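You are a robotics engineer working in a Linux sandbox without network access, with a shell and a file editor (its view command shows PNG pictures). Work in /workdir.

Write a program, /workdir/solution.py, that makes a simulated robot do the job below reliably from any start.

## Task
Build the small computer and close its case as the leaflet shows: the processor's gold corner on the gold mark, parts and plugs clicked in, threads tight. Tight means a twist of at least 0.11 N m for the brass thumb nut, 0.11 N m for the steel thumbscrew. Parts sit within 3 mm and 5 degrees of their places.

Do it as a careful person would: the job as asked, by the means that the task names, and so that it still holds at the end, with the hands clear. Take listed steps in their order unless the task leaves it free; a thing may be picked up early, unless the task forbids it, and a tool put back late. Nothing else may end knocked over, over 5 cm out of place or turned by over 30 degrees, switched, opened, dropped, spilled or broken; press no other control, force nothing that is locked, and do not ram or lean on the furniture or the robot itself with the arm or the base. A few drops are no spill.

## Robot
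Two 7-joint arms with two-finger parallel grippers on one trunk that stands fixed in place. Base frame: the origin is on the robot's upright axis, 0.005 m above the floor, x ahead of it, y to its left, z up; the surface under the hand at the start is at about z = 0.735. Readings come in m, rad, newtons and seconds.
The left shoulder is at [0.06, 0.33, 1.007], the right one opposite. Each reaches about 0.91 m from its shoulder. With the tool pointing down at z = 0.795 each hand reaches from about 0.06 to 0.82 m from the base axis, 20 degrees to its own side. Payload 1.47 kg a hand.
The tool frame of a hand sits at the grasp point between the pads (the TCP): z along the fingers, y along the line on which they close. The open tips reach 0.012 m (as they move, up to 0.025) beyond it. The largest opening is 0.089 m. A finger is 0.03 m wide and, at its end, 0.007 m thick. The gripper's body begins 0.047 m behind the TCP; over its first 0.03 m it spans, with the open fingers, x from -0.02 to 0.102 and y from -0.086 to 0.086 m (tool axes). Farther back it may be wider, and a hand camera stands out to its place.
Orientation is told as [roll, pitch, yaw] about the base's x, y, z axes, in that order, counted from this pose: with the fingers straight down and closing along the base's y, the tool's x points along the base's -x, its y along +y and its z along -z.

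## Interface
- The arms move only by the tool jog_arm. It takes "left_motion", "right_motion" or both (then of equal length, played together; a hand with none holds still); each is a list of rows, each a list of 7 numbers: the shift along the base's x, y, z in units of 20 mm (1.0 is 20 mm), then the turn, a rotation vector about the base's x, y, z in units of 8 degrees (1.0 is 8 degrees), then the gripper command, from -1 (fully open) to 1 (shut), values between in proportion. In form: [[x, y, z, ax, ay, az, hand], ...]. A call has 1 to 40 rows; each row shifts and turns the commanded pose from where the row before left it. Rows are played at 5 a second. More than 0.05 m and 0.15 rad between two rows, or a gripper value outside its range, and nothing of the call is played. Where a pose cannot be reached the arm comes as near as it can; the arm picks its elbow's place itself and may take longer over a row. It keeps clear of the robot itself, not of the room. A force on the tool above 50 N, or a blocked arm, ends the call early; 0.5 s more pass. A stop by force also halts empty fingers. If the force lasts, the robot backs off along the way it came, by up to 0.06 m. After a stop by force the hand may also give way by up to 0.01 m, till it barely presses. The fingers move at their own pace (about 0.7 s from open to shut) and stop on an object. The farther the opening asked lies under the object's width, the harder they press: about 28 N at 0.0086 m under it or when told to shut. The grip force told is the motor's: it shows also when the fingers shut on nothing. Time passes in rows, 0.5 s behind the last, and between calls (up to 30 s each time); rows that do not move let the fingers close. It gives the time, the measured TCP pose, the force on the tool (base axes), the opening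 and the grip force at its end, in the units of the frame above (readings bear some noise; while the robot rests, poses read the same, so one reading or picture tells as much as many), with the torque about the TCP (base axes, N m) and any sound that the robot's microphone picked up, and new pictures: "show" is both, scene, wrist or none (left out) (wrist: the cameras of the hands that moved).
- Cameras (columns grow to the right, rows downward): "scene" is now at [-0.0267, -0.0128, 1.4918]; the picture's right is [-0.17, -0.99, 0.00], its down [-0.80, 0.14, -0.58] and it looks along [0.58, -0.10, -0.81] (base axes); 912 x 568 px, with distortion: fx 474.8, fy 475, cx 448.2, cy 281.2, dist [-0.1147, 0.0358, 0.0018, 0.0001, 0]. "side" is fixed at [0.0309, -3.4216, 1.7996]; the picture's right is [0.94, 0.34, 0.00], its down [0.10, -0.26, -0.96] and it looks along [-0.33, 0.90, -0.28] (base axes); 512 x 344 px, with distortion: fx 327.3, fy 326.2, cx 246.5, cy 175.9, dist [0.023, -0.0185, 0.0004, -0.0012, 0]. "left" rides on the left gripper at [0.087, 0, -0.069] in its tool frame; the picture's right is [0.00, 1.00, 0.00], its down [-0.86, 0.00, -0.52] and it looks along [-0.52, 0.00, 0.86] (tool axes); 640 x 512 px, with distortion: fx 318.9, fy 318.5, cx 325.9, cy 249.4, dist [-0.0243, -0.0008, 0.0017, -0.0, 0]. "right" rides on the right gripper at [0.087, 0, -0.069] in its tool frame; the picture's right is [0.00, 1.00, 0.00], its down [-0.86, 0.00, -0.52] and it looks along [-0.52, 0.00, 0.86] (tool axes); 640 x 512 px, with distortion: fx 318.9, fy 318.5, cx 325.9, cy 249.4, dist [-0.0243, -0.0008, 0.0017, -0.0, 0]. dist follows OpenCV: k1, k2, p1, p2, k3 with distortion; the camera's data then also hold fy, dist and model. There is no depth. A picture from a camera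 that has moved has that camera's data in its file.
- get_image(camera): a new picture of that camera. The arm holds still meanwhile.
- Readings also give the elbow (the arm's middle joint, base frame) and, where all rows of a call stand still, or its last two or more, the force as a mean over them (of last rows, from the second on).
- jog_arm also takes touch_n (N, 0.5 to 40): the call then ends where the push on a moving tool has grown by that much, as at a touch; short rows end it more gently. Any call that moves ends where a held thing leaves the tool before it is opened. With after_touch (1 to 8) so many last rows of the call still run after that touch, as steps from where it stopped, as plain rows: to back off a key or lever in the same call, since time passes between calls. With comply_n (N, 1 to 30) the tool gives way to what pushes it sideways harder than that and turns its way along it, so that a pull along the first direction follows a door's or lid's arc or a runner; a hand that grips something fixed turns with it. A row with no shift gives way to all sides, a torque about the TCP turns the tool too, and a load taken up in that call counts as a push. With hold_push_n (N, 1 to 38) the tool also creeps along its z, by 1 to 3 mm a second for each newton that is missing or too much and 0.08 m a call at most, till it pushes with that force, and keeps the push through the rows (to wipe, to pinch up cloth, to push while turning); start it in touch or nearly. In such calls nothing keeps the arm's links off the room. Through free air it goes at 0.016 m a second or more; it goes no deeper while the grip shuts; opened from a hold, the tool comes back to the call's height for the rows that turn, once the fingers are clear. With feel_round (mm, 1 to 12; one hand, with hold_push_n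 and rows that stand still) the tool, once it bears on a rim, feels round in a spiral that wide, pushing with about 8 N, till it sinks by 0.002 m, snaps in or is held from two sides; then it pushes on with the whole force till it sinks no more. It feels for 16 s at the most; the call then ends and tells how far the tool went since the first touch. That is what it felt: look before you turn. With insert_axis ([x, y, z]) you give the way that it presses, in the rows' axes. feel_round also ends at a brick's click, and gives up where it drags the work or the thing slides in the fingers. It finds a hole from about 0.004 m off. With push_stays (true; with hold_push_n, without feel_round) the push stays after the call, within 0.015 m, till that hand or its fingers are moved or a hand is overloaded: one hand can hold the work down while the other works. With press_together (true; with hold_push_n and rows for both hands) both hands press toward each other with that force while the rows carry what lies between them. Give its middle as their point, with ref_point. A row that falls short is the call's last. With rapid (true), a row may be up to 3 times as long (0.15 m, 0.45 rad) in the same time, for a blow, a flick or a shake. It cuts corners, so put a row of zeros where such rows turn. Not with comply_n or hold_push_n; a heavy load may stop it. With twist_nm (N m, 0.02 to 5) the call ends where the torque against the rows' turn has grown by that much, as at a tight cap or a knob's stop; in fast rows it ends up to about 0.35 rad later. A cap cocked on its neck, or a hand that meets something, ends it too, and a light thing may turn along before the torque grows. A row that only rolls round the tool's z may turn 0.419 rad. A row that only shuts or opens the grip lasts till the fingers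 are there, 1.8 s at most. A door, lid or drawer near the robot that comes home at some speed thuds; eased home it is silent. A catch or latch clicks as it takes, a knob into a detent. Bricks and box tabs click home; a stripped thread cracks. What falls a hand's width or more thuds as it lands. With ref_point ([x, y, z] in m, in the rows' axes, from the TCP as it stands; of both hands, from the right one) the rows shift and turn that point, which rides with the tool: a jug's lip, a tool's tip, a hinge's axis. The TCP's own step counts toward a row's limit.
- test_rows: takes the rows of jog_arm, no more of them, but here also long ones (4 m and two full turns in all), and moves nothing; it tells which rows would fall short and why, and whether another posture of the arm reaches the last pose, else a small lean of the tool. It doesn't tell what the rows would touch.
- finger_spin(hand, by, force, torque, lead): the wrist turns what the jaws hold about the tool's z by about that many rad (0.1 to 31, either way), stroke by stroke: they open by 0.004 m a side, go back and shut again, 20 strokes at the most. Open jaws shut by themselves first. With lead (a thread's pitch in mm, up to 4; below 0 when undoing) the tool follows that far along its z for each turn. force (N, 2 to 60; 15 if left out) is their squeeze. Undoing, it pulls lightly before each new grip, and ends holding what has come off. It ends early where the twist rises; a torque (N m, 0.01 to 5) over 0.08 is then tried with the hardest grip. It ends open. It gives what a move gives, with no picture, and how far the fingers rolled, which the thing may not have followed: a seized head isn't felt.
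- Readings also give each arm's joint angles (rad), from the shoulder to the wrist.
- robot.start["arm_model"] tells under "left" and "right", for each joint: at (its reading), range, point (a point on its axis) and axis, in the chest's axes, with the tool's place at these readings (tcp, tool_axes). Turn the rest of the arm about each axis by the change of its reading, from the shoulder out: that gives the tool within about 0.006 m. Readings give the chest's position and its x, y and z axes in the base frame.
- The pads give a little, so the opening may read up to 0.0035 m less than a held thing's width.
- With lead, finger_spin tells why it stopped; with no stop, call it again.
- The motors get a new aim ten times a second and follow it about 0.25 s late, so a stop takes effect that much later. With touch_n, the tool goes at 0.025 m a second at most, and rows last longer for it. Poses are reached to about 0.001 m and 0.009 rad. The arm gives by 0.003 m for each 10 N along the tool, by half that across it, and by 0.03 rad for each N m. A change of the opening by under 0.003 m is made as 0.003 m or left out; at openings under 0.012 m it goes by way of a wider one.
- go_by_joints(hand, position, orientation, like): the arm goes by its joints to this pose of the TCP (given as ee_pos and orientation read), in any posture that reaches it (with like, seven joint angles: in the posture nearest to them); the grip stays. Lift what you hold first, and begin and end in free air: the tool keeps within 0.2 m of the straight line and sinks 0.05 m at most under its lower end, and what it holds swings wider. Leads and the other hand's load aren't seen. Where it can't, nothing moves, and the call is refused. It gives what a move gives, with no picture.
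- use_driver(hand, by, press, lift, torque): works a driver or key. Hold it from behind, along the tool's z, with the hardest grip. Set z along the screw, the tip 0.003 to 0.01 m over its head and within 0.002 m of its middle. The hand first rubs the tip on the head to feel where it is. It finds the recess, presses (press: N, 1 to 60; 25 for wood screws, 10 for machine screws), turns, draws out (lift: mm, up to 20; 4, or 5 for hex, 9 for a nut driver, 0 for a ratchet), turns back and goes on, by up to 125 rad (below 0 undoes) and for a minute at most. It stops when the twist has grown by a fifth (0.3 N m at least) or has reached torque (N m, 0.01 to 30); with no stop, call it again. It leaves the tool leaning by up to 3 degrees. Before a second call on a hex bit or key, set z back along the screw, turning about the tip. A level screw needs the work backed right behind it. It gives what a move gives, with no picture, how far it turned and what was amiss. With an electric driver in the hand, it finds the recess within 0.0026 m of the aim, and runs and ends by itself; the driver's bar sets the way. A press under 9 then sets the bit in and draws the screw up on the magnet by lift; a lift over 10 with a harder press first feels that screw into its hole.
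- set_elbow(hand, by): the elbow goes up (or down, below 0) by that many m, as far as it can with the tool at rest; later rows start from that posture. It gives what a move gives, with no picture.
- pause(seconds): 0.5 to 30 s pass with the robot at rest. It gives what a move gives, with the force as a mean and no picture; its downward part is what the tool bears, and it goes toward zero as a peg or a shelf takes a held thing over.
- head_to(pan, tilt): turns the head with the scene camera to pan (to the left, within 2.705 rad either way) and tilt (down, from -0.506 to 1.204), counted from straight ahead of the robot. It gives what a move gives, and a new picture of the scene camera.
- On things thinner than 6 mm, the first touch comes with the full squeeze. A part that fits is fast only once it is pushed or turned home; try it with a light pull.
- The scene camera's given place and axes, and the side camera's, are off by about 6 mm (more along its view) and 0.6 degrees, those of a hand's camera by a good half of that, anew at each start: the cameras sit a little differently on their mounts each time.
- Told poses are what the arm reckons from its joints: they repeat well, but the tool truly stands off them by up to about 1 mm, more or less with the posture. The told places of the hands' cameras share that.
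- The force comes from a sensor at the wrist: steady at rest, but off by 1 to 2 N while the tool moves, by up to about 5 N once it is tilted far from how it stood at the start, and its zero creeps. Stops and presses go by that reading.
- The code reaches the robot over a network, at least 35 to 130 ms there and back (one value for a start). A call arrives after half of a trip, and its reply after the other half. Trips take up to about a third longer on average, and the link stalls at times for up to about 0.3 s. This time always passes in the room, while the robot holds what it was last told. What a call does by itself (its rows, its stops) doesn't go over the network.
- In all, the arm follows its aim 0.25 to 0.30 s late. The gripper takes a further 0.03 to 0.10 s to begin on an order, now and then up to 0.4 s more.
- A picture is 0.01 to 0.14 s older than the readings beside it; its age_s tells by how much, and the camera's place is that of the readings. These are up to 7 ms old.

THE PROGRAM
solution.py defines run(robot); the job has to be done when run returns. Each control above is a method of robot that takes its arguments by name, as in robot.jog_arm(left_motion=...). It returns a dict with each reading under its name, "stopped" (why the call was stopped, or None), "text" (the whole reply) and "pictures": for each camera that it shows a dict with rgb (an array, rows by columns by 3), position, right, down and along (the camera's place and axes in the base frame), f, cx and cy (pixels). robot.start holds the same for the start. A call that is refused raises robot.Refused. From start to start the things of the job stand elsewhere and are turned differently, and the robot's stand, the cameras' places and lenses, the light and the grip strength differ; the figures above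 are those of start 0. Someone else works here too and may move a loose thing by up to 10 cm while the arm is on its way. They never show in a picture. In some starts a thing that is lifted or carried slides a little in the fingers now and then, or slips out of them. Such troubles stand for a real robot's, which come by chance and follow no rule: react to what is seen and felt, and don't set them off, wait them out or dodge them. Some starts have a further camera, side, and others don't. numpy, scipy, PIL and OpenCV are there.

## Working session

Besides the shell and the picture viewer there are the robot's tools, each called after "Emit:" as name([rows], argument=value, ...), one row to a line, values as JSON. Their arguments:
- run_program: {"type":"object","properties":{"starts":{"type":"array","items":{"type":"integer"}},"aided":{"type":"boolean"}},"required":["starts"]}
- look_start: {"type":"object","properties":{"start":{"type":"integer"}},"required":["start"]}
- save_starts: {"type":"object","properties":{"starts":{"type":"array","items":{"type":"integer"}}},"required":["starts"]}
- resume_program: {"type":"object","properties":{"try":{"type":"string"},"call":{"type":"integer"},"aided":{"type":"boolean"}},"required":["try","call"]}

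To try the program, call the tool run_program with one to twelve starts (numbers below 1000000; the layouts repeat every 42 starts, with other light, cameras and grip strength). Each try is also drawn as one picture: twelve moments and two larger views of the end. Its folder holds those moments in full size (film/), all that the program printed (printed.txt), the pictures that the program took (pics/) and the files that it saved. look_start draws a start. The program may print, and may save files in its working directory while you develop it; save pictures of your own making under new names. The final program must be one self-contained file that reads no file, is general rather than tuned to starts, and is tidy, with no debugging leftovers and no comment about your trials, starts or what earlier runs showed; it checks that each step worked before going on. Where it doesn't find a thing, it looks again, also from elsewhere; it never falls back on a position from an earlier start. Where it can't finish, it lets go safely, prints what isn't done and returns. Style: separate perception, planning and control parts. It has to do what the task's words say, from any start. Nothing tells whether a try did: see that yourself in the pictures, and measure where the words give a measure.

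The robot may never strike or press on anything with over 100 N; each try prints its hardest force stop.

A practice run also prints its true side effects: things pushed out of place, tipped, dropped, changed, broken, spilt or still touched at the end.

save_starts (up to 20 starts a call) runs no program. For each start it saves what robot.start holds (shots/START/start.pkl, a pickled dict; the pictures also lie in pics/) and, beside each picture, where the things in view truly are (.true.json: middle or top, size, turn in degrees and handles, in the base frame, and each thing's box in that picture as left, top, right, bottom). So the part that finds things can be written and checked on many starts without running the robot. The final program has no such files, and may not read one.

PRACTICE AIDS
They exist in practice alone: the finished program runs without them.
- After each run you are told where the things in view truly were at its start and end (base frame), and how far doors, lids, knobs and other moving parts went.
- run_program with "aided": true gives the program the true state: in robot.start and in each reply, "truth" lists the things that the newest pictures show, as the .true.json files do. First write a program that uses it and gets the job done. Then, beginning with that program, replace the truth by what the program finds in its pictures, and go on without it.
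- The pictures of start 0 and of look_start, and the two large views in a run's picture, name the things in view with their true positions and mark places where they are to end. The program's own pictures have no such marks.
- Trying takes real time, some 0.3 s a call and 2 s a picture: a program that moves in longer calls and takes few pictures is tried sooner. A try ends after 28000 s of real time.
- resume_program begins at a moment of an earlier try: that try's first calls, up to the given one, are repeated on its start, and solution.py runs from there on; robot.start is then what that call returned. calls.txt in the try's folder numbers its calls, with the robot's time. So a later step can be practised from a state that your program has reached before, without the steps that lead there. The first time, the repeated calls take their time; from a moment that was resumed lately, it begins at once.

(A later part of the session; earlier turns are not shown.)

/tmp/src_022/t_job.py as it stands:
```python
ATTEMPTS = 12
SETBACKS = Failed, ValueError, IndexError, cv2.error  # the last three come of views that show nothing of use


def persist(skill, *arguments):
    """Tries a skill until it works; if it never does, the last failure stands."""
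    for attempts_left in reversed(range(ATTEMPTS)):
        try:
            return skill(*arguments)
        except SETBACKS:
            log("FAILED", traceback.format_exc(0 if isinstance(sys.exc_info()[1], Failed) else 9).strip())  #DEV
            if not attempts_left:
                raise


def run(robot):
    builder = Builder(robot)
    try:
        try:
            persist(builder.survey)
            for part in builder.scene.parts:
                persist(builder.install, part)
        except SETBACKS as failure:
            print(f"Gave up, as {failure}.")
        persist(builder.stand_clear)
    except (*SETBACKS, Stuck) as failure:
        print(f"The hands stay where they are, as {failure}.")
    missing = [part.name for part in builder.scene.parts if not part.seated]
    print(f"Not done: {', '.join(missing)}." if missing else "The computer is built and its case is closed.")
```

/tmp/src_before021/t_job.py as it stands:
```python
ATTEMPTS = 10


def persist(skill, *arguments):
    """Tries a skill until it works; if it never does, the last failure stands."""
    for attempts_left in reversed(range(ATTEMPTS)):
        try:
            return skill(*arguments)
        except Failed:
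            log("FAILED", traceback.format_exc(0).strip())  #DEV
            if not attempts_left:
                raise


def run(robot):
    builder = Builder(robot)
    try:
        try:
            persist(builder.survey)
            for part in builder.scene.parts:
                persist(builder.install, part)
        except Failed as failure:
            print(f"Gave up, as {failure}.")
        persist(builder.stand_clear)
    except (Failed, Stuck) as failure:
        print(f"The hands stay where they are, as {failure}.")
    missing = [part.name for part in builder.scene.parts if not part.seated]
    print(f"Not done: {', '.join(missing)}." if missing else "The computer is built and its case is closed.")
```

```bash
cd /workdir; cat src/e_detect.py
```

```text
def likeness(rgb, colour):
    """How well pixels agree with a colour (0 to 1), allowing for shade and a colour cast."""
    apart = np.log((np.asarray(rgb, np.float32) + 15) / (np.asarray(colour, np.float32) + 15))
    shade = apart @ LUMA
    leeway = (0.04 + 0.4 * np.var(np.log(np.add(colour, 15)), -1)).astype(np.float32)
    return np.exp(-((apart * apart) @ LUMA - shade * shade) / leeway - ((shade + 0.15) / 0.75) ** 2)


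def kinship(rgb, shape):
    """How much more pixels look like a shape than like the bench."""
    return np.max([likeness(rgb, colour) for colour in np.unique(shape.colour[shape.hard], axis=0)], 0) - likeness(rgb, BENCH_BLUE)


def colour_agreement(placed, views, scenery):
    """How well the pictures show a placed shape's colours where it should be in sight."""
    points, solids = placed.inner_points(80)
    agreement = [np.zeros(1)]
    for view in views:
        index, pixels = Shape.join([placed, scenery, view.blinds]).cast(view.eye, unit(points - view.eye))[1], view.project(points)
        seen = view.shows(pixels) & (index >= 0) & (index < len(placed))
        if seen.any():
            agreement.append(likeness(view.sample(pixels[None, seen])[0], placed.colour[index[seen]]))
    return np.concatenate(agreement).mean()


def clearest_views(views, placed, scenery, count=4):
    """The views that show the most of a placed shape."""
    corners = placed.bounds().corners()
    points = 0.6 * corners + 0.4 * corners.mean(0)

    def worth(view):
        depth = np.linalg.norm(points - view.eye, axis=1)
        free = Shape.join([scenery, view.blinds]).cast(view.eye, unit(points - view.eye))[0] > depth - 0.01
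        return np.mean(free * view.shows(view.project(points)) / depth)

    ranked = sorted(((worth(view), i) for i, view in enumerate(views)), reverse=True)
    return [views[i] for value, i in ranked[:count] if value > 0]


def silhouette(view, placed):
    """The pixels that a placed shape covers, with a narrow margin."""
    covered = np.zeros(view.rgb.shape[:2], np.uint8)
    for corners in placed.corners().reshape(-1, 8, 3):
        if np.mean(apply(inverse(view.T), corners)[:, 2]) > 0.012:
            cv2.fillConvexPoly(covered, cv2.convexHull(view.project(corners).astype(np.int32)), 1)
    return cv2.dilate(covered, None) > 0


def colour_spots(shape, radius, grid, views, hiding, count):
    """The points of an even, level grid at which a round patch of a shape's colours stands out most from the bench."""
    total, weight = np.zeros((2, *grid.shape[:2]))
    for view in views:
        pixels = view.project(grid).astype(np.float32)
        seen = cv2.remap(np.uint8(~silhouette(view, Shape.join([view.blinds, hiding]))), pixels, None, cv2.INTER_NEAREST) > 0
        rgb, steep = cv2.remap(view.rgb, pixels, None, cv2.INTER_LINEAR)[seen], unit(view.eye - grid[seen])[:, 2] ** 8
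        total[seen] += steep * kinship(rgb, shape)
        weight[seen] += steep
    cells = radius / np.linalg.norm(grid[0, 1] - grid[0, 0])
    value, seen = total / (weight + 1e-6), (weight > 1e-4).astype(float)
    around = ndimage.uniform_filter(value, int(6 * cells)) / (ndimage.uniform_filter(seen, int(6 * cells)) + 1e-6)
    score = ndimage.gaussian_filter((value - around) * seen, 0.6 * cells, mode="constant")
    is_peak = (score == ndimage.maximum_filter(score, int(3 * cells))) & (score > 0.05)
    log("  spots", [((p[:2] * 1e3).astype(int).tolist(), round(s, 2)) for s, p in sorted(zip(score[is_peak], grid[is_peak]), key=lambda a: -a[0])[:count]])  #DEV
    return grid[is_peak][np.argsort(-score[is_peak])[:count]]


def edge_field(rgb, shape, blur):
    """For each pixel: the doubled direction across the edge there, and the way toward a shape's colours."""
    logs = np.log(rgb.astype(np.float32) + 15)
    dx, dy = (cv2.Sobel(logs, cv2.CV_32F, *order, scale=1 / 8) for order in ((1, 0), (0, 1)))
    xx, yy, xy = (cv2.GaussianBlur(product @ LUMA, (0, 0), 0.6) for product in (dx * dx, dy * dy, dx * dy))
    energy = xx + yy + 0.06 ** 2
    directions = np.dstack([(xx - yy) / energy, 2 * xy / energy, *np.gradient(4 * kinship(rgb, shape))[::-1]]).astype(np.float32)
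    return cv2.GaussianBlur(directions, (0, 0), blur) - cv2.GaussianBlur(directions, (0, 0), 4 * blur)


def sweep(shape, guess, reach, leeway, views, scenery, trace=None):
    """The best score and pose among all level shifts (up to reach) and turns (up to leeway degrees) of a shape."""
    placed = shape.at(guess)
    middle, radius = placed.bounds().centre[0], np.linalg.norm(placed.bounds().half[0, :2])
    chosen = clearest_views(views, placed, scenery, 4 if radius > 0.1 else 2)
    pixel = min((np.linalg.norm(view.eye - middle) / view.K[0, 0] for view in chosen), default=MM)
    step = max(1.5 * pixel, reach / 25, min(radius / 15, 0.003))
    ticks = np.linspace(-reach, reach, 1 + 2 * int(np.ceil(reach / step)))
    offsets, placed = np.array([(x, y, 0) for x in ticks for y in ticks]), placed[placed.radius > radius / 25]
    fields, best = [], (0.0, guess)
    for view in chosen:
        around = np.maximum(view.project(middle + Shape.CORNERS * (placed.bounds().radius[0] + reach + 5 * step)), 0).astype(int)
        window = np.s_[around[:, 1].min():around[:, 1].max() + 9, around[:, 0].min():around[:, 0].max() + 9]
        fields.append(np.zeros((*view.rgb.shape[:2], 4), np.float32))
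        fields[-1][window] = edge_field(view.rgb[window], shape, 0.4 * step / pixel)
    for heading in np.arange(15 - leeway, leeway, 30) * DEG:
        turned = shift(*middle) @ turn(Z * heading) @ shift(*-middle)
        edges = [Edges(view, placed.at(turned), scenery, 2 + 0.15 * radius / pixel) for view in chosen]
        edges = [(e, field) for e, field in zip(edges, fields) if len(e.points)]
        count = int(np.ceil(30 * DEG * radius / step / 1.2))
        for angle in ((np.arange(count) + 0.5) / count - 0.5) * 30 * DEG:
            further, score = shift(*middle) @ turn(Z * angle) @ shift(*-middle), np.zeros(len(offsets))
            for e, field in edges:
                pixels = e.view.project(offsets[:, None] + apply(further, e.points)).astype(np.float32)
                across = np.arctan2(e.normal[:, 1], e.normal[:, 0]) - angle
                expected = np.c_[e.weight * np.cos(2 * across), e.weight * np.sin(2 * across),
                                 e.inward * np.cos(across), e.inward * np.sin(across)].astype(np.float32)
                score += cv2.remap(field, pixels, None, cv2.INTER_LINEAR).reshape(len(offsets), -1) @ expected.ravel()
            score /= 20 + sum(e.weight.sum() for e, _ in edges)
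            T = further @ turned @ guess
            if trace:
                score *= 1 + trace.presence(T, offsets[:, None])
            if score.max() > best[0]:
                best = score.max(), shift(*offsets[score.argmax()]) @ T
    return sweep(shape, best[1], 0.025, 15, views, scenery) if reach > 0.08 else best


def fan_likeness(T, view, scenery):
    """How well a view shows the fan's four struts and its seven twisted blades where a pose has them."""
    eye = apply(inverse(T), view.eye) / MM - 30 * Z
    side = np.sign(eye[0])
    angle, radius = np.meshgrid(np.linspace(0, 2 * np.pi, 112, endpoint=False), np.arange(14.5, 27, 1.5))
    face = np.dstack([np.full_like(angle, 12.5 * side), radius * np.cos(angle), radius * np.sin(angle)])
    points = apply(T, (face + 30 * Z) * MM)
    solid = Shape.join([FAN.at(T), scenery, view.blinds]).cast(view.eye, unit(points - view.eye).reshape(-1, 3))[1].reshape(angle.shape)
    seen = (solid > 0) & (solid < len(FAN)) & view.shows(view.project(points))
    x, y, z = (eye + np.multiply.outer((np.linspace(-9, 7.5, 12) - eye[0]) / (12.5 * side - eye[0]), face - eye)).transpose(3, 1, 2, 0)
    out = np.hypot(y, z) - 20
    clear = seen & (out.min(2) > -7) & (np.abs(face[..., 1:]).min(2) > 3.5)
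    if clear.sum() < 50:
        return 0.0
    red, _, blue = np.log(view.sample(view.project(points)) + 15).transpose(2, 0, 1)
    struts = np.mean(((red - ndimage.uniform_filter1d(red, 16, axis=1, mode="wrap") - 0.3) * seen)[:, ::28]) * side
    swirl = np.unwrap(np.arctan2(z, y)) / DEG - 1.4 - (2.37 - 0.059 * out + 0.024 * x) * x + (1.11 + 0.168 * out) * out
    on_blade = np.any((np.diff(swirl // (360 / 7)) != 0) & (out[..., 1:] < 7.2), 2)[clear]
    tint = (blue - red)[clear] - (blue - red)[clear].mean()
    return unit(eye)[0] ** 2 * (struts + on_blade @ np.tanh(tint / (tint.std() + 0.01)) / seen.size)


def surface_colours(shape, T, places, view, scenery):
    """The logarithms of the colours at some places (mm) on a shape, weighted by nearness; zeros unless the view shows them all."""
    points = apply(T, np.array(places) * MM)
    depth, pixels = np.linalg.norm(points - view.eye, axis=1), view.project(points)
    free = Shape.join([shape.at(T), scenery, view.blinds]).cast(view.eye, unit(points - view.eye))[0] > depth - 0.002
    return np.log(view.sample(pixels[None])[0] + 15) / depth.mean() if np.all(free & view.shows(pixels)) else 0 * points


def gold_likeness(T, view, scenery):
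    """How much yellower than the rest of the processor's lid a view is where a pose has its gold corner."""
    red, green, blue = surface_colours(PROCESSOR, T, [(-16, 16, 4.8), (-13, 16, 4.8), (-16, 13, 4.8), (0, 15, 4.8)], view, scenery).T
    yellow = (red + green) / 2 - blue
    return max(0, yellow[:3].mean() - yellow[3] - 0.4)


def edge_likeness(shape, T, view, scenery):
    """How many more of a shape's edges than by chance a view shows where a pose has them."""
    fit = fit_shape(shape, T, freedom(T, 0.5, 0.5), [view], scenery, 3, 0)
    return fit.count * (fit.support - 0.28)


def contact_likeness(T, view, scenery):
    """How well a view shows a memory module's strip of contacts, and the dark notch in it, where a pose has them."""
    red = surface_colours(MEMORY, T, [(x, 0, 2.2) for x in (6.5, 7.7, 8.9, -6.5, -7.7, -8.9)], view, scenery)[:, 0]
    return red[3:].min() - red[:3].min() + 0.1 * edge_likeness(MEMORY, T, view, scenery)


MARKINGS = {FAN: (FAN_TURNS, fan_likeness), PROCESSOR: (turns(4), gold_likeness),
            MEMORY: ([face @ side for face in turns(2, X, 21) for side in turns(2)], contact_likeness),
            HEAT_SINK: ([face @ side for face in turns(2, X, 9.85) for side in turns(4)[:2]],
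                        functools.partial(edge_likeness, HEAT_SINK))}
```

```bash
cd /workdir; sed -n 1,330p src/s_skills.py
```

```text
ATTEMPTS = 12
LEEWAY = 1.8 * MM  # how well the height of a held part is known
TIGHT = 0.16       # N m
LEAD_PULL = 8      # N, the most that a plug may pull on its lead
LEAST_STROKES, MOST_STROKES = 6, 60
CASE_GRIP, CASE_DRAW = pinch((-112, -25, 19), -Z, X, 2)[0], 0.037
BOARD_TOUCH = pinch((-78, 35, BOARD_TOP), -Z, Y, 0)[0]
CELL_ROLLS = [20 * DEG] * 22  # the round cell clicks in only one way up
WIDE_STATIONS = (-0.15, -0.5), (0.15, -0.17), (0.15, 0.17), (-0.15, 0.5)  # camera places, as shares of its height
CLOSE_STATIONS = (-0.1, -0.2), (-0.1, 0.2), (0.2, 0)


@dataclass
class Overview:
    """A hand's views of the bench from when a part still lay at a pose."""
    part: Part = None
    T: np.ndarray = None
    hand: Hand = None
    views: list = ()
    lifted: bool = False


class Builder:
    """The skills of the two hands. Each one checks its result and raises Failed if that is amiss."""

    def __init__(self, robot):
        readings = dict(robot.start)
        self.hands = [Hand(robot, side, readings) for side in ("left", "right")]
        self.scene = Scene(parts_in_order())
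        self.planner = Planner(self.scene, self.hands)
        self.search_distances = itertools.cycle((0.38, 0.3, 0.5))
        self.overview, self.case_drawn = Overview(), False

    def look(self, hand):
        return hand.look(self.planner.partner(hand))

    def look_at_case(self, *hands):
        """A view by each hand, with the arms' errors taken out by the look of the case."""
        for hand in hands:
            hand.correct(inverse(hand.error))
        views = [self.look(hand) for hand in hands]
        for hand, view, change in zip(hands, views, self.scene.anchor(views)):
            hand.correct(change)
            view.correct(change)
        return views

    def rise(self, hand):
        """Lifts a hand until it is clear of everything."""
        clear = self.planner.way_up(hand)
        if gap(clear, hand.aim)[0] > 0:
            hand.glide(clear, rest=0)

    def go(self, hand, *poses):
        """Brings a hand to the first pose from above, in a posture that suits the later ones too."""
        self.rise(hand)
        if not self.planner.partner(hand).part:
            self.park(self.planner.partner(hand))
        route = self.planner.route(hand, poses)
        if not route:
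            self.park(hand)
            route = self.planner.route(hand, poses)
        if not route:
            self.planner.failures.append((hand, poses[:2][-1]))
            raise Failed(f"the {hand.side} arm has no free way")
        hand.swing(*route)
        if gap(hand.aim, poses[0])[0] > 0.003:
            hand.glide(poses[0])

    def carry(self, hand, goal, then):
        """Takes the held part to a goal, from where the tool will go on through other poses."""
        self.park(self.planner.partner(hand))
        way = self.planner.carrying(hand.part, hand.part.T, goal)
        if not way:
            return self.go(hand, goal @ hand.grip.T, *then)
        hand.glide(*(T @ hand.grip.T for T in way), pace=0.08, **({} if hand.part.meeting is None else {"touch_n": LEAD_PULL}))

    def is_parked(self, hand):
        return gap(hand.T, self.planner.parking(hand))[0] < 0.03

    def park(self, hand):
        if not self.is_parked(hand):
            self.rise(hand)
            hand.swing(*self.planner.route(hand, [self.planner.parking(hand)]) or ())

    def prepare_to_view(self, hand):
        self.park(self.planner.partner(hand))
        self.rise(hand)
        hand.set_opening(0)

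    def view_from(self, hand, target, sights):
        """A view from the first of some sights that the hand gets to, in a list that is empty if it gets to none."""
        self.rise(hand)
        route = self.planner.route_to_see(hand, target, sights)
        hand.swing(*route)
        return [self.look(hand)] if route else []

    def view_from_above(self, hand, target, distance):
        sights = [(bearing(180, tilt), distance + further, [bearing(side)])
                  for further in (0, 0.06) for tilt in (0, 15, 30) for side in (0, -50, 50)]
        return self.view_from(hand, target, sights)

    def view_bench(self, hand, distance=0.45):
        """Views of the hand's half of the bench."""
        self.prepare_to_view(hand)
        inner, outer = (0.1, 0.4) if hand.side == "left" else (-0.16, -0.42)
        return [view for x, y in ((-0.17, outer), (0.14, outer), (0.19, inner), (-0.17, inner))
                for view in self.view_from_above(hand, apply(self.scene.case.T, (x, y, 0)), distance)]

    def view_case(self, hand):
        """Views of the case from all sides."""
        yaw, side, views = yaw_of(self.scene.case.T) / DEG, 1 if hand.side == "left" else -1, []
        for azimuth, tilt, toward in ((180, 30, 60), (90, 30, 0), (0, 15, 0), (-90, 15, -90), (150, 30, -135)):
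            sights = [(bearing(yaw + side * azimuth, tilt * share), distance, [bearing(yaw + side * toward * share)])
                      for share in (1, 0.6) for distance in (0.27, 0.31, 0.35, 0.39)]
            views += self.view_from(hand, apply(self.scene.case.T, (0, 0.02, 0.02)), sights)
        return views

    def view_under_hood(self, hand):
        """Views into the open side of the hood, while that stands on the bench."""
        T = self.scene.hood.T
        sights = [(bearing(yaw_of(T) / DEG, tilt), distance, [-Z, T[:3, 1], -T[:3, 1]]) for tilt in (55, 40) for distance in (0.32, 0.42)]
        return [view for y in (-0.09, 0.09) if not self.scene.hood.seated for view in self.view_from(hand, apply(T, (0.05, y, 0)), sights)]

    def view_touching(self, hand):
        """A view of the case while the finger tips touch its board: it ties the camera to the fingers."""
        T = self.scene.case.T @ BOARD_TOUCH.T
        self.go(hand, backward(T, 0.012), T)
        touched = hand.touch(-Z * 0.02, 2.5, 0.006)
        view = self.look(hand)
        view.touch = apply(hand.T, Z * tip_reach(0)) if touched else None
        return view

    def survey(self):
        """Finds the case, calibrates both cameras on it and finds everything else."""
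        left, scene = self.hands[0], self.scene
        self.park(self.hands[1])
        left.set_opening(0)
        if not any(scene.find_case(self.view_from_above(left, np.array((x, y, BENCH_HEIGHT)), 0.45))
                   for x, y in ((0.52, 0.05), (0.6, -0.05), (0.42, 0), (0.55, 0.15))):
            raise Failed("the case was not found")
        views = [view for hand in self.hands for view in self.view_bench(hand) + self.view_case(hand)]
        if not scene.calibrate(views, (7, 7, 8), (0.3, 0.3, 2)):
            raise Failed("the cameras could not be calibrated")
        if not scene.find_fixtures(views):
            views += [view for hand in self.hands for view in self.view_bench(hand, 0.55)]
            if not scene.find_fixtures(views):
                raise Failed("the hood or a holder was not found")
        scene.calibrate(views + [self.view_touching(hand) for hand in self.hands[::-1]], 1.5, 0.2)
        for part in sorted(scene.parts, key=lambda part: -np.prod(part.bounds.half)):
            if part.T is None:
                scene.find(part, views)
            elif part.shape is PROCESSOR:
                scene.orient(part, views)

    def view_round(self, point, height, stations=CLOSE_STATIONS, hand=None):
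        """Views from stations above and round a place on the bench, by the nearer hand unless one is named."""
        hand = hand or self.hands[int(point[1] < 0)]
        self.prepare_to_view(hand)
        return [view for place in point[:2] + height * np.array(stations)
                for view in self.view_from_above(hand, np.r_[place, self.scene.level], height)]

    def take_overview(self, hand, part):
        """Looks at the bench before a part is first lifted, so that the part can be traced if it falls."""
        last = self.overview
        if part is self.scene.hood:
            self.overview = Overview()
        elif last.part is not part or not last.lifted and np.any(np.greater(gap(last.T, part.T), (0.006, 0.2))):
            views = self.view_round((part.centre + self.scene.case.centre) / 2, 0.45, WIDE_STATIONS, hand)
            self.overview = Overview(part, part.T, hand, views)

    def find_in(self, part, views, trace=None):
        """Finds a part in some views, after a closer look if they leave a doubt; tells whether it was found."""
        merit = self.scene.find(part, views, trace)
        if LEAST_MERIT < merit < SURE_MERIT:
            merit = self.scene.find(part, views + self.view_round(part.centre, 0.24 + part.size), trace)
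        return merit > LEAST_MERIT

    def track_down(self, part):
        """Looks for a part where the bench has changed since the overview; tells whether it was found."""
        hand, pairs = self.overview.hand, []
        self.prepare_to_view(hand)
        for earlier in self.overview.views:
            route = self.planner.reach(hand).route(hand.joints, earlier.joints, hand.trail)
            if route:
                hand.swing(*route)
                pairs.append((self.look(hand), earlier))
        trace = Trace(part, self.overview.T, pairs, self.scene.bench.placed, self.scene.scenery(part))
        views = [view for view, _ in pairs] + [view for spot in trace.spots for view in self.view_round(spot, 0.28 + part.size)]
        note_trace(self, part, pairs, views)  #DEV
        return self.find_in(part, views, trace)

    def search(self, part, views=()):
        """Looks for a part that is not where it was thought to be: by its trace, round that place, then all over the bench."""
        part.home, part.origin = part.home or part.origin, None
        scene, views = self.scene, list(views)
        if self.overview.part is part and self.overview.lifted and self.track_down(part):
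            return
        if part.T is not None:
            views += self.view_round(part.centre, 0.33 + part.size)
            if part is scene.hood and not part.home and scene.find_near(part, [flat_pose(*part.T[:2, 3], scene.level, yaw_of(part.T))], 90, views):
                part.astray = False
                return
            if scene.find(part, views) > SURE_MERIT:
                return
        distance = next(self.search_distances)
        views += [view for hand in self.hands for view in self.view_bench(hand, distance) + self.view_under_hood(hand)]
        part.astray = not self.find_in(part, views)
        if part.astray:
            part.misses.clear()
            raise Failed(f"the {part.name} was not found")

    def confirm_neighbours(self, part):
        """Looks whether the loose parts beside a part lie where they were seen; those that do not are forgotten."""
        near = [other for other in self.scene.loose_parts() if other is not part and other.placed.distance(part.centre) < part.size + 0.03]
        views = near and self.view_round(part.centre, 0.28 + part.size)
        for other in near:
            if self.scene.follow_resting(other, views) < 0.35 or other.placed.clearance(part.placed) < -0.004:
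                other.T = None
        return all(other.T is not None for other in near)

    def back_off(self, hand, part, reason):
        """Gives up a grasp, and notes that it failed."""
        self.planner.failures.append((hand, hand.aim))
        part.misses.append(part.T)
        part.astray = True
        hand.jog([backward(hand.aim, APPROACH)], touch_n=7)
        raise Failed(reason)

    def grasp(self, stance, part):
        """Goes in along the fingers, shuts them and checks that they hold the part."""
        hand, T = stance.hand, stance.tool(part.T)
        hand.glide(stance.tool(part.T, 0.035), rest=0)
        for deeper in (0, 0.002):
            if hand.touch((stance.tool(part.T, -deeper) - hand.aim)[:3, 3], 6, 0.02) and gap(hand.T, T)[0] > 0.003:
                self.back_off(hand, part, "the fingers met something")
            hand.set_opening(0)
            if max(-0.004, MM - stance.grip.width) < hand.width - stance.grip.width < 0.002:
                break
            hand.set_opening(stance.opening)
        else:
            self.back_off(hand, part, "the fingers missed it")
        centred = twist_between(T, hand.T) * (1, 0, 1, 0, 1, 0)
        hand.part, hand.grip, hand.fumbles = part, Grip(twisted(stance.grip.T, centred), stance.grip.width), 0
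        part.origin, part.home = part.home, None

    def lift(self, hand, height):
        """Lifts the held part with a light pull. If it does not come, it is on its thread already or else it is let go."""
        part, low = hand.part, hand.aim
        part.engaged = False
        if hand.jog([shift(z=height) @ low], touch_n=14)["stopped"]:
            hand.jog([low], pace=0.03)
            part.engaged = part.pitch and self.scene.is_in_place(part, 0.008, 0.4)
            if not part.engaged:
                hand.let_go(min(hand.width + 0.008, WIDEST))
                self.back_off(hand, part, f"the {part.name} is caught")

    def pick(self, part, plan):
        """Picks a part up after a close look, in the stance that `plan` gives; tells that stance."""
        views = []
        for least_support, leeway in ((0.46, 0.004), (0.42, 0.004), (0, 0.006), (0, 0.012)):
            if part.T is None or part.astray:
                self.search(part, views)
            stance, planned = plan(), part.T
            if stance is None:
                part.astray = True
                part.misses.append(part.T)
                if not part.home and part is not self.scene.hood and self.confirm_neighbours(part):
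                    self.drag(part)
                self.planner.graze = min(self.planner.graze + 0.5 * MM, 2 * MM)
                raise Failed(f"the fingers have no room to take the {part.name}")
            hand, T = stance.hand, stance.tool(part.T)
            log("  pick", hand.side, [*part.grips, *part.spare_grips, stance.grip].index(stance.grip), "cost %.2f width %.1f open %.1f" % (stance.cost, stance.grip.width * 1e3, stance.opening * 1e3), pp(T))  #DEV
            self.take_overview(hand, part)
            self.rise(hand)
            hand.set_opening(stance.opening)
            self.go(hand, backward(T, APPROACH), T, *stance.later)
            views = [self.look(hand)]
            part.astray = self.scene.follow_resting(part, views) <= least_support * (not part.home)
            if not part.astray and np.all(np.less(gap(planned, part.T), (leeway, 0.15))):
                self.grasp(stance, part)
                self.overview.lifted, self.planner.graze = True, 0.0
                self.lift(hand, 0.01 if stance.later else 0.03)
                return stance
        raise Failed(f"it could not be told where the {part.name} lies")

    def lay_down(self, hand):
        """Lowers the held part until it touches, and lets it go."""
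        hand.touch(-Z * 0.25, 2.5, 0.008)
        hand.let_go(min(hand.grip.width + 0.014, WIDEST))
        hand.jog([backward(hand.aim, APPROACH)], touch_n=7)

    def set_aside(self, hand):
        """Lays the held part down in a free place on the bench, a plug in its berth, or else where it is."""
        part, planner, case = hand.part, self.planner, self.scene.case.T
        if planner.is_free(part):
            self.rise(hand)
            T = planner.free_place(hand)
            if T is not None:
                self.go(hand, shift(z=0.015) @ T @ hand.grip.T, T @ hand.grip.T)
        elif part.meeting is not None:
            way = planner.carrying(part, part.T, case @ part.meeting) if gap(part.T, case @ part.berth)[0] > 0.03 else []
            way += [shift(z=0.008) @ case @ part.berth] * planner.can_lay(hand, case @ part.berth)
            hand.jog([T @ hand.grip.T for T in way], touch_n=LEAD_PULL)
        log("  set aside", pp(hand.T))  #DEV
        self.lay_down(hand)
        part.astray, part.origin = True, None

    def drag(self, part):
        """Drags a loose part toward the open, with the finger tips pressed lightly on its top."""
        stance = self.planner.dragging(part)
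        if stance:
            hand, T = stance.hand, stance.tool(part.T)
            step = (stance.later[0] - T)[:3, 3]
            log("  nudge", hand.side, pp(T), step * 1e3)  #DEV
            self.rise(hand)
            hand.set_opening(0)
            self.go(hand, backward(T, 0.02), T, *stance.later)
            zero = hand.force
            if hand.touch(T[:3, 2] * 0.026, 2.5, 0.01):
                hand.bear_down(4, zero)
                hand.touch(step, 8, 0.02)
                part.T = shift(*step) @ part.T
            hand.jog([backward(hand.aim, APPROACH)], touch_n=7)

    def draw_case(self):
        """Slides the case a little toward the robot, by its front wall."""
        hand, case = self.hands[1], self.scene.case
        T, self.case_drawn, self.overview = case.T @ CASE_GRIP.T, True, Overview()
        log("  draw case")  #DEV
        self.rise(hand)
```

```bash
cd /workdir; sed -n 330,640p src/s_skills.py; cat src/t_job.py
```

```text
        self.rise(hand)
        hand.set_opening(0.014)
        self.go(hand, backward(T, 0.035), T)
        self.look_at_case(hand)
        if not hand.touch((T - hand.aim)[:3, 3], 6, 0.02):
            hand.set_opening(0)
            hand.jog([case.T @ shift(x=-CASE_DRAW) @ CASE_GRIP.T], pace=0.02)
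            hand.ease()
            self.scene.move(case, case.T @ shift(x=(hand.T - T)[:3, 3] @ case.T[:3, 0]))
            hand.set_opening(0.014)
        hand.glide(backward(hand.aim, APPROACH))
        self.scene.follow(case, self.view_case(hand), (2, 2, 0), (0, 0, 0.7))

    def locate(self, part):
        """Makes sure of where a part lies, and draws the case off it if it is caught behind that."""
        hood = self.scene.hood
        if part.T is None or part.astray:
            self.search(part)
        if self.scene.is_behind_case(part) and not (self.case_drawn or hood.seated):
            if self.planner.picking_cost(part, hood.T) > DESPERATE_COST:
                self.draw_case()

    def move_hood_from(self, part):
        """Moves the hood if it stands over a part or too close to it."""
        planner, hood = self.planner, self.scene.hood
        if not hood.seated and HOOD_BULK.at(hood.T).distance(part.centre) < 0.12:
            if planner.picking_cost(part, hood.T) > max(CRAMPED_COST - 1, planner.picking_cost(part, shift(y=-1) @ hood.T) + 1):
                stance = self.pick(hood, lambda: planner.hood_removal(part))
                stance.hand.glide(*stance.later, pace=0.08)
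                self.lay_down(stance.hand)

    def move_from_case(self, screw):
        """Sets a screw aside if it would be hard to get at beside the closed case."""
        planner, hood = self.planner, self.scene.hood
        now, later = (planner.picking_cost(screw, T) for T in (hood.T, self.scene.case.T @ hood.seat))
        if later > SET_ASIDE_COST + 1 and now <= later + 1 or later > max(CRAMPED_COST, now + 1):
            any_grip = dict.fromkeys(planner.costs_to_seat(screw), 0)
            self.set_aside(self.pick(screw, lambda: planner.picking(screw, any_grip)).hand)

    def make_room(self, part):
        """Clears the way to a part. Before the hood goes on, that is tried for the screws."""
        if part is not self.scene.hood:
            self.locate(part)
            self.move_hood_from(part)
        elif part.attempts < 0.7 * ATTEMPTS:
            for screw in self.scene.parts[-2:]:
                self.locate(screw)
                self.move_from_case(screw)

    def see_held(self, hand, views):
        """Finds how the part sits in the fingers, if the views show that; the cell mirrors its surroundings and cannot be told there."""
        if hand.part.shape is not CELL:
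            self.scene.follow(hand.part, views, (1, 0.4, 1), (0.5, 2, 0.5), hand.T @ shift(z=0.015))
        if hand.part.shape is MEMORY and len(views) > 1:
            self.scene.orient(hand.part, views, 2)
        hand.grip = Grip(inverse(hand.part.T) @ hand.T, hand.grip.width)

    def hand_over(self, giver, costs):
        """Passes the held part to the other hand, or sets it aside if that cannot take it."""
        part, taker = giver.part, self.planner.partner(giver)
        self.see_held(giver, [self.look(giver)])
        takings = sorted(self.planner.takings(part, giver, giver.grip, costs), key=lambda taking: taking.cost)[:6]
        meetings = [(*self.planner.meeting(giver, taking), taking) for taking in takings]
        meeting, cost, taking = min(meetings, key=lambda option: option[1] + option[2].cost, default=(None, np.inf, None))
        if not np.isfinite(cost):
            self.set_aside(giver)
            return self.planner.failures.append((giver, giver.aim))
        log("  hand over", (*part.grips, *part.spare_grips).index(taking.grip), "cost %.2f + %.2f" % (taking.cost, cost), pp(meeting @ giver.grip.T), pp(taking.tool(meeting)))  #DEV
        self.carry(giver, meeting, [meeting @ giver.grip.backed(APPROACH)])
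        self.rise(taker)
        taker.set_opening(taking.opening)
        later = self.planner.carrying(part, part.T, self.scene.case.T @ part.seat)
        self.go(taker, taking.tool(part.T, 0.035) @ shift(z=-0.075), *map(taking.tool, [part.T, *later]))
        taker.glide(taking.tool(part.T, 0.035))
        if part.shape is not CELL:
            self.scene.follow(part, [self.look(taker)], 1.2, 1.5)
        self.grasp(taking, part)
        giver.let_go(min(giver.grip.width + GIVING_SLACK, WIDEST))
        giver.jog([backward(giver.aim, 2 * APPROACH)])
        if part.shape is PROCESSOR:
            self.scene.orient(part, [self.look(taker)])
            taker.grip = Grip(inverse(part.T) @ taker.T, taker.grip.width)

    def line_up(self, hand, place):
        """Brings the held part close over its place in the case, as both cameras see it."""
        part, watcher = hand.part, self.planner.partner(hand)
        self.rise(watcher)
        watcher.set_opening(0)
        watcher.swing(*self.planner.route_to_watch(hand))
        log("  watch", "NOWATCH" * int(self.is_parked(watcher)))  #DEV
        for _ in range(3):
            self.see_held(hand, self.look_at_case(hand, watcher))
            error = twist_between(self.scene.case.T @ place, part.T)
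            log("  over seat", tw(self.scene.case.T @ place, part.T))  #DEV
            if gap(self.scene.case.T @ place, part.T)[1] > 45 * DEG:
                raise Failed(f"the {part.name} is held the wrong way round")
            if np.hypot(*error[:2]) < 0.003 and np.linalg.norm(error[3:5]) < 3 * DEG:
                break
            hand.glide(shift(z=part.depth + HOVER) @ self.scene.case.T @ place @ hand.grip.T)
        hand.glide(shift(z=part.depth + 0.002) @ self.scene.case.T @ place @ hand.grip.T, pace=0.02, rest=2)

    def lower(self, hand, seat, zero):
        """Lowers the held part until it rests in its seat. Where it sticks it is wiggled ever wider; past the rim it is also pushed."""
        part, home = hand.part, seat @ hand.grip.T
        rim, floor = home[2, 3] + part.depth - LEEWAY, home[2, 3] + part.rest + part.drop + LEEWAY
        lowest, free = np.inf, True
        for radius in np.array((0, 0.6, 1.2, 1.8, 2.6)) * MM:
            if radius:
                hand.wiggle(shift(z=(hand.T - home)[2, 3]) @ home, radius)
                free, lowest = hand.T[2, 3] < lowest - 0.8 * MM, min(lowest, hand.T[2, 3])
                log("  wiggled %.1f" % (radius * 1e3), tw(seat, part.T), hand._reading("moment"))  #DEV
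                hand.ease()
            if free and lowest > floor:
                hand.touch(Z * ((home - hand.T)[2, 3] - 0.003), 3, 0.006 + part.depth / 20)
                lowest = min(lowest, hand.T[2, 3])
                log("  down?", tw(seat, part.T))  #DEV
            if part.clicks and lowest < rim + MM * bool(radius):
                lowest = min(lowest, self.press(hand, zero, home[2, 3] - 0.002, 22))
            if hand.clicked or lowest < floor and (radius > MM or lowest < rim and part.meeting is None):
                return
        hand.glide(shift(z=part.depth + HOVER) @ home, pace=0.03)
        raise Failed(f"the {part.name} did not go into its seat")

    def press(self, hand, zero, floor, most):
        """Presses down, harder step by step, until there is a click or the tool has sunk to a height; tells how low it got."""
        force = 7
        while force <= most and not hand.clicked and hand.T[2, 3] > floor:
            before = hand.T[2, 3]
            hand.bear_down(force, zero)
            log("    pressed", force, hand.force - zero, hand._reading("moment"), "sank %.1f" % ((before - hand.T[2, 3]) * 1e3), "over floor %.1f" % ((hand.T[2, 3] - floor) * 1e3), hand.clicked)  #DEV
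            force += 5 * (hand.T[2, 3] > before - 1.2 * MM)
        lowest = hand.T[2, 3]
        hand.ease()
        return lowest

    def roll(self, hand, seat, angle):
        """Turns the cell by an angle in its holder."""
        middle = seat @ shift(*hand.part.middle)
        upright = min((seat @ grip.T for grip in hand.part.grips[2:]), key=lambda T: gap(T, hand.T)[1])
        back, forth = (middle @ turn(X * side * angle / 2) @ inverse(middle) @ upright for side in (-1, 1))
        hand.set_opening(0.012)
        hand.glide(back, rest=0)
        if not hand.clicked:
            hand.set_opening(0)
            hand.glide(shift(z=0.004) @ back, shift(z=0.004) @ forth)

    def click_in(self, hand, seat, zero):
        """Presses the held part home and tells whether it clicked. If not, it must rest squarely and be fit for a press on its top."""
        part = hand.part
        for angle in itertools.takewhile(lambda _: not hand.clicked, [0] + CELL_ROLLS * (part.shape is CELL)):
            if angle:
                self.roll(hand, seat, angle)
            self.press(hand, zero, hand.T[2, 3] - 0.006, part.most)
        if not hand.clicked:
            part.T = resting = shift(z=part.rest) @ seat
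            self.see_held(hand, [self.look(each) for each in self.hands])
            if not part.presses or np.any(np.greater(gap(resting, part.T), (0.0025, 3.5 * DEG))):
                hand.touch(Z * part.depth, 5, 0.01)
                hand.ease()
                if not hand.clicked:
                    raise Failed(f"the {part.name} did not click in")
        return hand.clicked

    def withdraw(self, hand, part):
        """Lifts the opened fingers off a part. A plug's lead may hang on them, so they first slide out from under it."""
        if part.meeting is None:
            return hand.glide(shift(z=0.04) @ hand.aim, pace=0.05)
        low = hand.aim
        for x, y in ((-20, 0), (-35, 0), (-35, -6), (10, 0), (-45, 0)):
            hand.jog([shift(*self.scene.case.T[:3, :3] @ (x, y, 3) * MM) @ low], touch_n=7)
            if not hand.touch(Z * 0.06, 4, 0.025):
                return
            hand.jog([shift(z=low[2, 3] - hand.aim[2, 3]) @ hand.aim], touch_n=7)
        raise Stuck("the lead is caught on the fingers")

    def press_home(self, part):
        """Clicks in a part that rests in its seat, with the finger tips on its top; tells whether it clicked."""
        stance = self.planner.pressing(part)
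        if stance is None:
            return False
        hand, T = stance.hand, stance.tool(self.scene.case.T @ part.seat)
        self.rise(hand)
        hand.set_opening(stance.grip.width)
        self.go(hand, shift(z=0.012) @ T, T)
        zero, hand.clicked = hand.force, False
        hand.touch(-Z * 0.015, 3, 0.01)
        log("  top at", tw(T, hand.T))  #DEV
        if (hand.T - T)[2, 3] < part.rest + 2 * LEEWAY:
            self.press(hand, zero, hand.T[2, 3] - 0.007, part.most)
        hand.glide(shift(z=0.03) @ hand.aim, pace=0.05)
        return hand.clicked

    def screw_down(self, hand, seat):
        """Starts the thread, then turns stroke by stroke with a new grip on its axis; tells whether it ran down and ended tight."""
        part, start, angles = hand.part, hand.part.T, np.linspace(0, STROKE, 15)
        self.park(self.planner.partner(hand))
        hand.jog([hand.loaded(start @ turn(-Z * angle) @ hand.grip.T, 3 * Z) for angle in angles])
        hand.ease()
        log("  started", tw(seat, part.T))  #DEV
        axes = [facing(seat[:3, 2], side * hand.T[:3, 0], seat[:3, 3]) for side in (1, -1)]
        axis, grip = min(itertools.product(axes, part.grips), key=lambda pair: gap(pair[0] @ pair[1].T, hand.T)[1] + 0.01 * pair[1].cost)
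        arc, stops = [axis @ turn(Z * angle) @ grip.T for angle in angles], []
        log("  centre by", tw(hand.T, arc[0]))  #DEV
        while len(stops) < MOST_STROKES and stops[-2:] != [True, True]:
            hand.set_opening(grip.width + 0.008)
            hand.glide(*(T for T in arc if gap(T, arc[-1])[1] < gap(hand.T, arc[-1])[1]), rest=0)
            hand.set_opening(0)
            m0 = hand._reading("moment")  #DEV
            stops.append(hand.jog(arc[-2::-1], rest=0, twist_nm=TIGHT)["short"])
            log("  stroke", len(stops), stops[-1], "turned %.2f" % gap(hand.T, arc[-1])[1], "F", hand.force, "M", m0, hand._reading("moment") - m0)  #DEV
            if len(stops) == LEAST_STROKES:
                hand.grip = Grip(inverse(shift(z=(start - seat)[2, 3]) @ axis) @ hand.T, grip.width)
                if not hand.touch(Z * 0.008, 4, 0.01):
                    raise Failed(f"the {part.name} did not take its thread")
                hand.jog([arc[0]], pace=0.03)
        hand.let_go(grip.width + 0.008)
        return LEAST_STROKES * (not part.engaged) < len(stops) < MOST_STROKES

    def check_seat(self, part, place):
        """Whether a part that was let go is seen to lie in its place."""
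        views = self.look_at_case(*(hand for hand in self.hands if not self.is_parked(hand)))
        part.T = self.scene.case.T @ place
        support = self.scene.follow(part, views, 1, 1)
        if part.shape is PROCESSOR:
            self.scene.orient(part, views)
        log("  RESULT", part.name, tw(self.scene.case.T @ place, part.T))  #DEV
        return support > 0.4 and self.scene.is_in_place(part)

    def put_in(self, stance):
        """Sets the held part into its seat, fastens it there and checks that."""
        hand, part, case = stance.hand, stance.hand.part, self.scene.case
        place = part.seat @ stance.twin
        log("  seat", "cost %.2f open %.1f" % (stance.cost, stance.opening * 1e3), pp(case.T @ place @ hand.grip.T))  #DEV
        if not part.engaged:
            self.carry(hand, shift(z=part.depth + HOVER) @ case.T @ place, [stance.tool(case.T @ part.seat), *stance.later])
            self.line_up(hand, place)
        seat, zero, hand.clicked, part.origin = case.T @ place, hand.force, False, ("case", shift(z=part.rest / 2) @ place)
        if not part.engaged:
            self.lower(hand, seat, zero)
        log("  FELT", part.name, tw(seat, part.T))  #DEV
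        part.seated = self.screw_down(hand, seat) if part.pitch else part.clicks and self.click_in(hand, seat, zero)
        hand.let_go(min(stance.opening, hand.grip.width + 0.012))
        self.withdraw(hand, part)
        in_place = self.check_seat(part, place)
        if not part.rest:
            part.seated = in_place
        elif part.clicks and not hand.clicked:
            part.seated = False
            part.seated = self.press_home(part)
        if not part.seated:
            part.astray = True
            raise Failed(f"the {part.name} is not fast in its seat")
        self.park(self.planner.partner(hand))

    def take_stock(self, part):
        """Makes sure of what the hands hold after a failure, and of where a part is."""
        for hand in self.hands:
            if hand.part:
                hand.fumbles += 1
                hand.set_opening(0)
                self.lift(hand, 0.01)
            if hand.part and (hand.part is not part or hand.fumbles > 2 and self.planner.is_free(part)):
                self.set_aside(hand)
        if any(hand.part for hand in self.hands):
            part.astray = False
        elif not part.seated and (part.T is None or part.astray):
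            self.search(part)
            part.seated = not part.rest and self.scene.is_in_place(part)

    def bring_in(self, part):
        """Takes a part to its seat, from where it lies or from the hand that has it."""
        if not any(hand.part for hand in self.hands):
            self.make_room(part)
        costs = self.planner.costs_to_seat(part)
        for _ in range(5):
            hand = next((hand for hand in self.hands if hand.part), None) or self.pick(part, lambda: self.planner.picking(part, costs)).hand
            stance = self.planner.seating(part, hand, hand.grip)
            if stance:
                return self.put_in(stance)
            self.hand_over(hand, costs)
        raise Failed(f"no grip was found that can seat the {part.name}")

    def install(self, part):
        part.attempts += 1
        self.take_stock(part)
        if not part.seated:
            self.bring_in(part)
        part.home, part.astray = ("case", self.scene.nearest_place(part)), False
        self.scene.move(self.scene.case, self.scene.case.T)
        self.planner.failures.clear()

    def stand_clear(self):
        """Lays down whatever is still held and takes both hands away."""
        for hand in self.hands:
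            if hand.part:
                self.set_aside(hand)
        for hand in self.hands:
            self.park(hand)
SETBACKS = Failed, ValueError, IndexError, cv2.error  # the last three come of views that show nothing of use


def persist(skill, *arguments):
    """Tries a skill until it works; if it never does, the last failure stands."""
    for attempts_left in reversed(range(ATTEMPTS)):
        try:
            return skill(*arguments)
        except SETBACKS:
            log("FAILED", traceback.format_exc(0 if isinstance(sys.exc_info()[1], Failed) else 9).strip())  #DEV
            if not attempts_left:
                raise


def run(robot):
    builder = Builder(robot)
    try:
        try:
            persist(builder.survey)
            for part in builder.scene.parts:
                persist(builder.install, part)
        except SETBACKS as failure:
            print(f"Gave up, as {failure}.")
        persist(builder.stand_clear)
    except (*SETBACKS, Stuck) as failure:
        print(f"The hands stay where they are, as {failure}.")
    missing = [part.name for part in builder.scene.parts if not part.seated]
    print(f"Not done: {', '.join(missing)}." if missing else "The computer is built and its case is closed.")
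```

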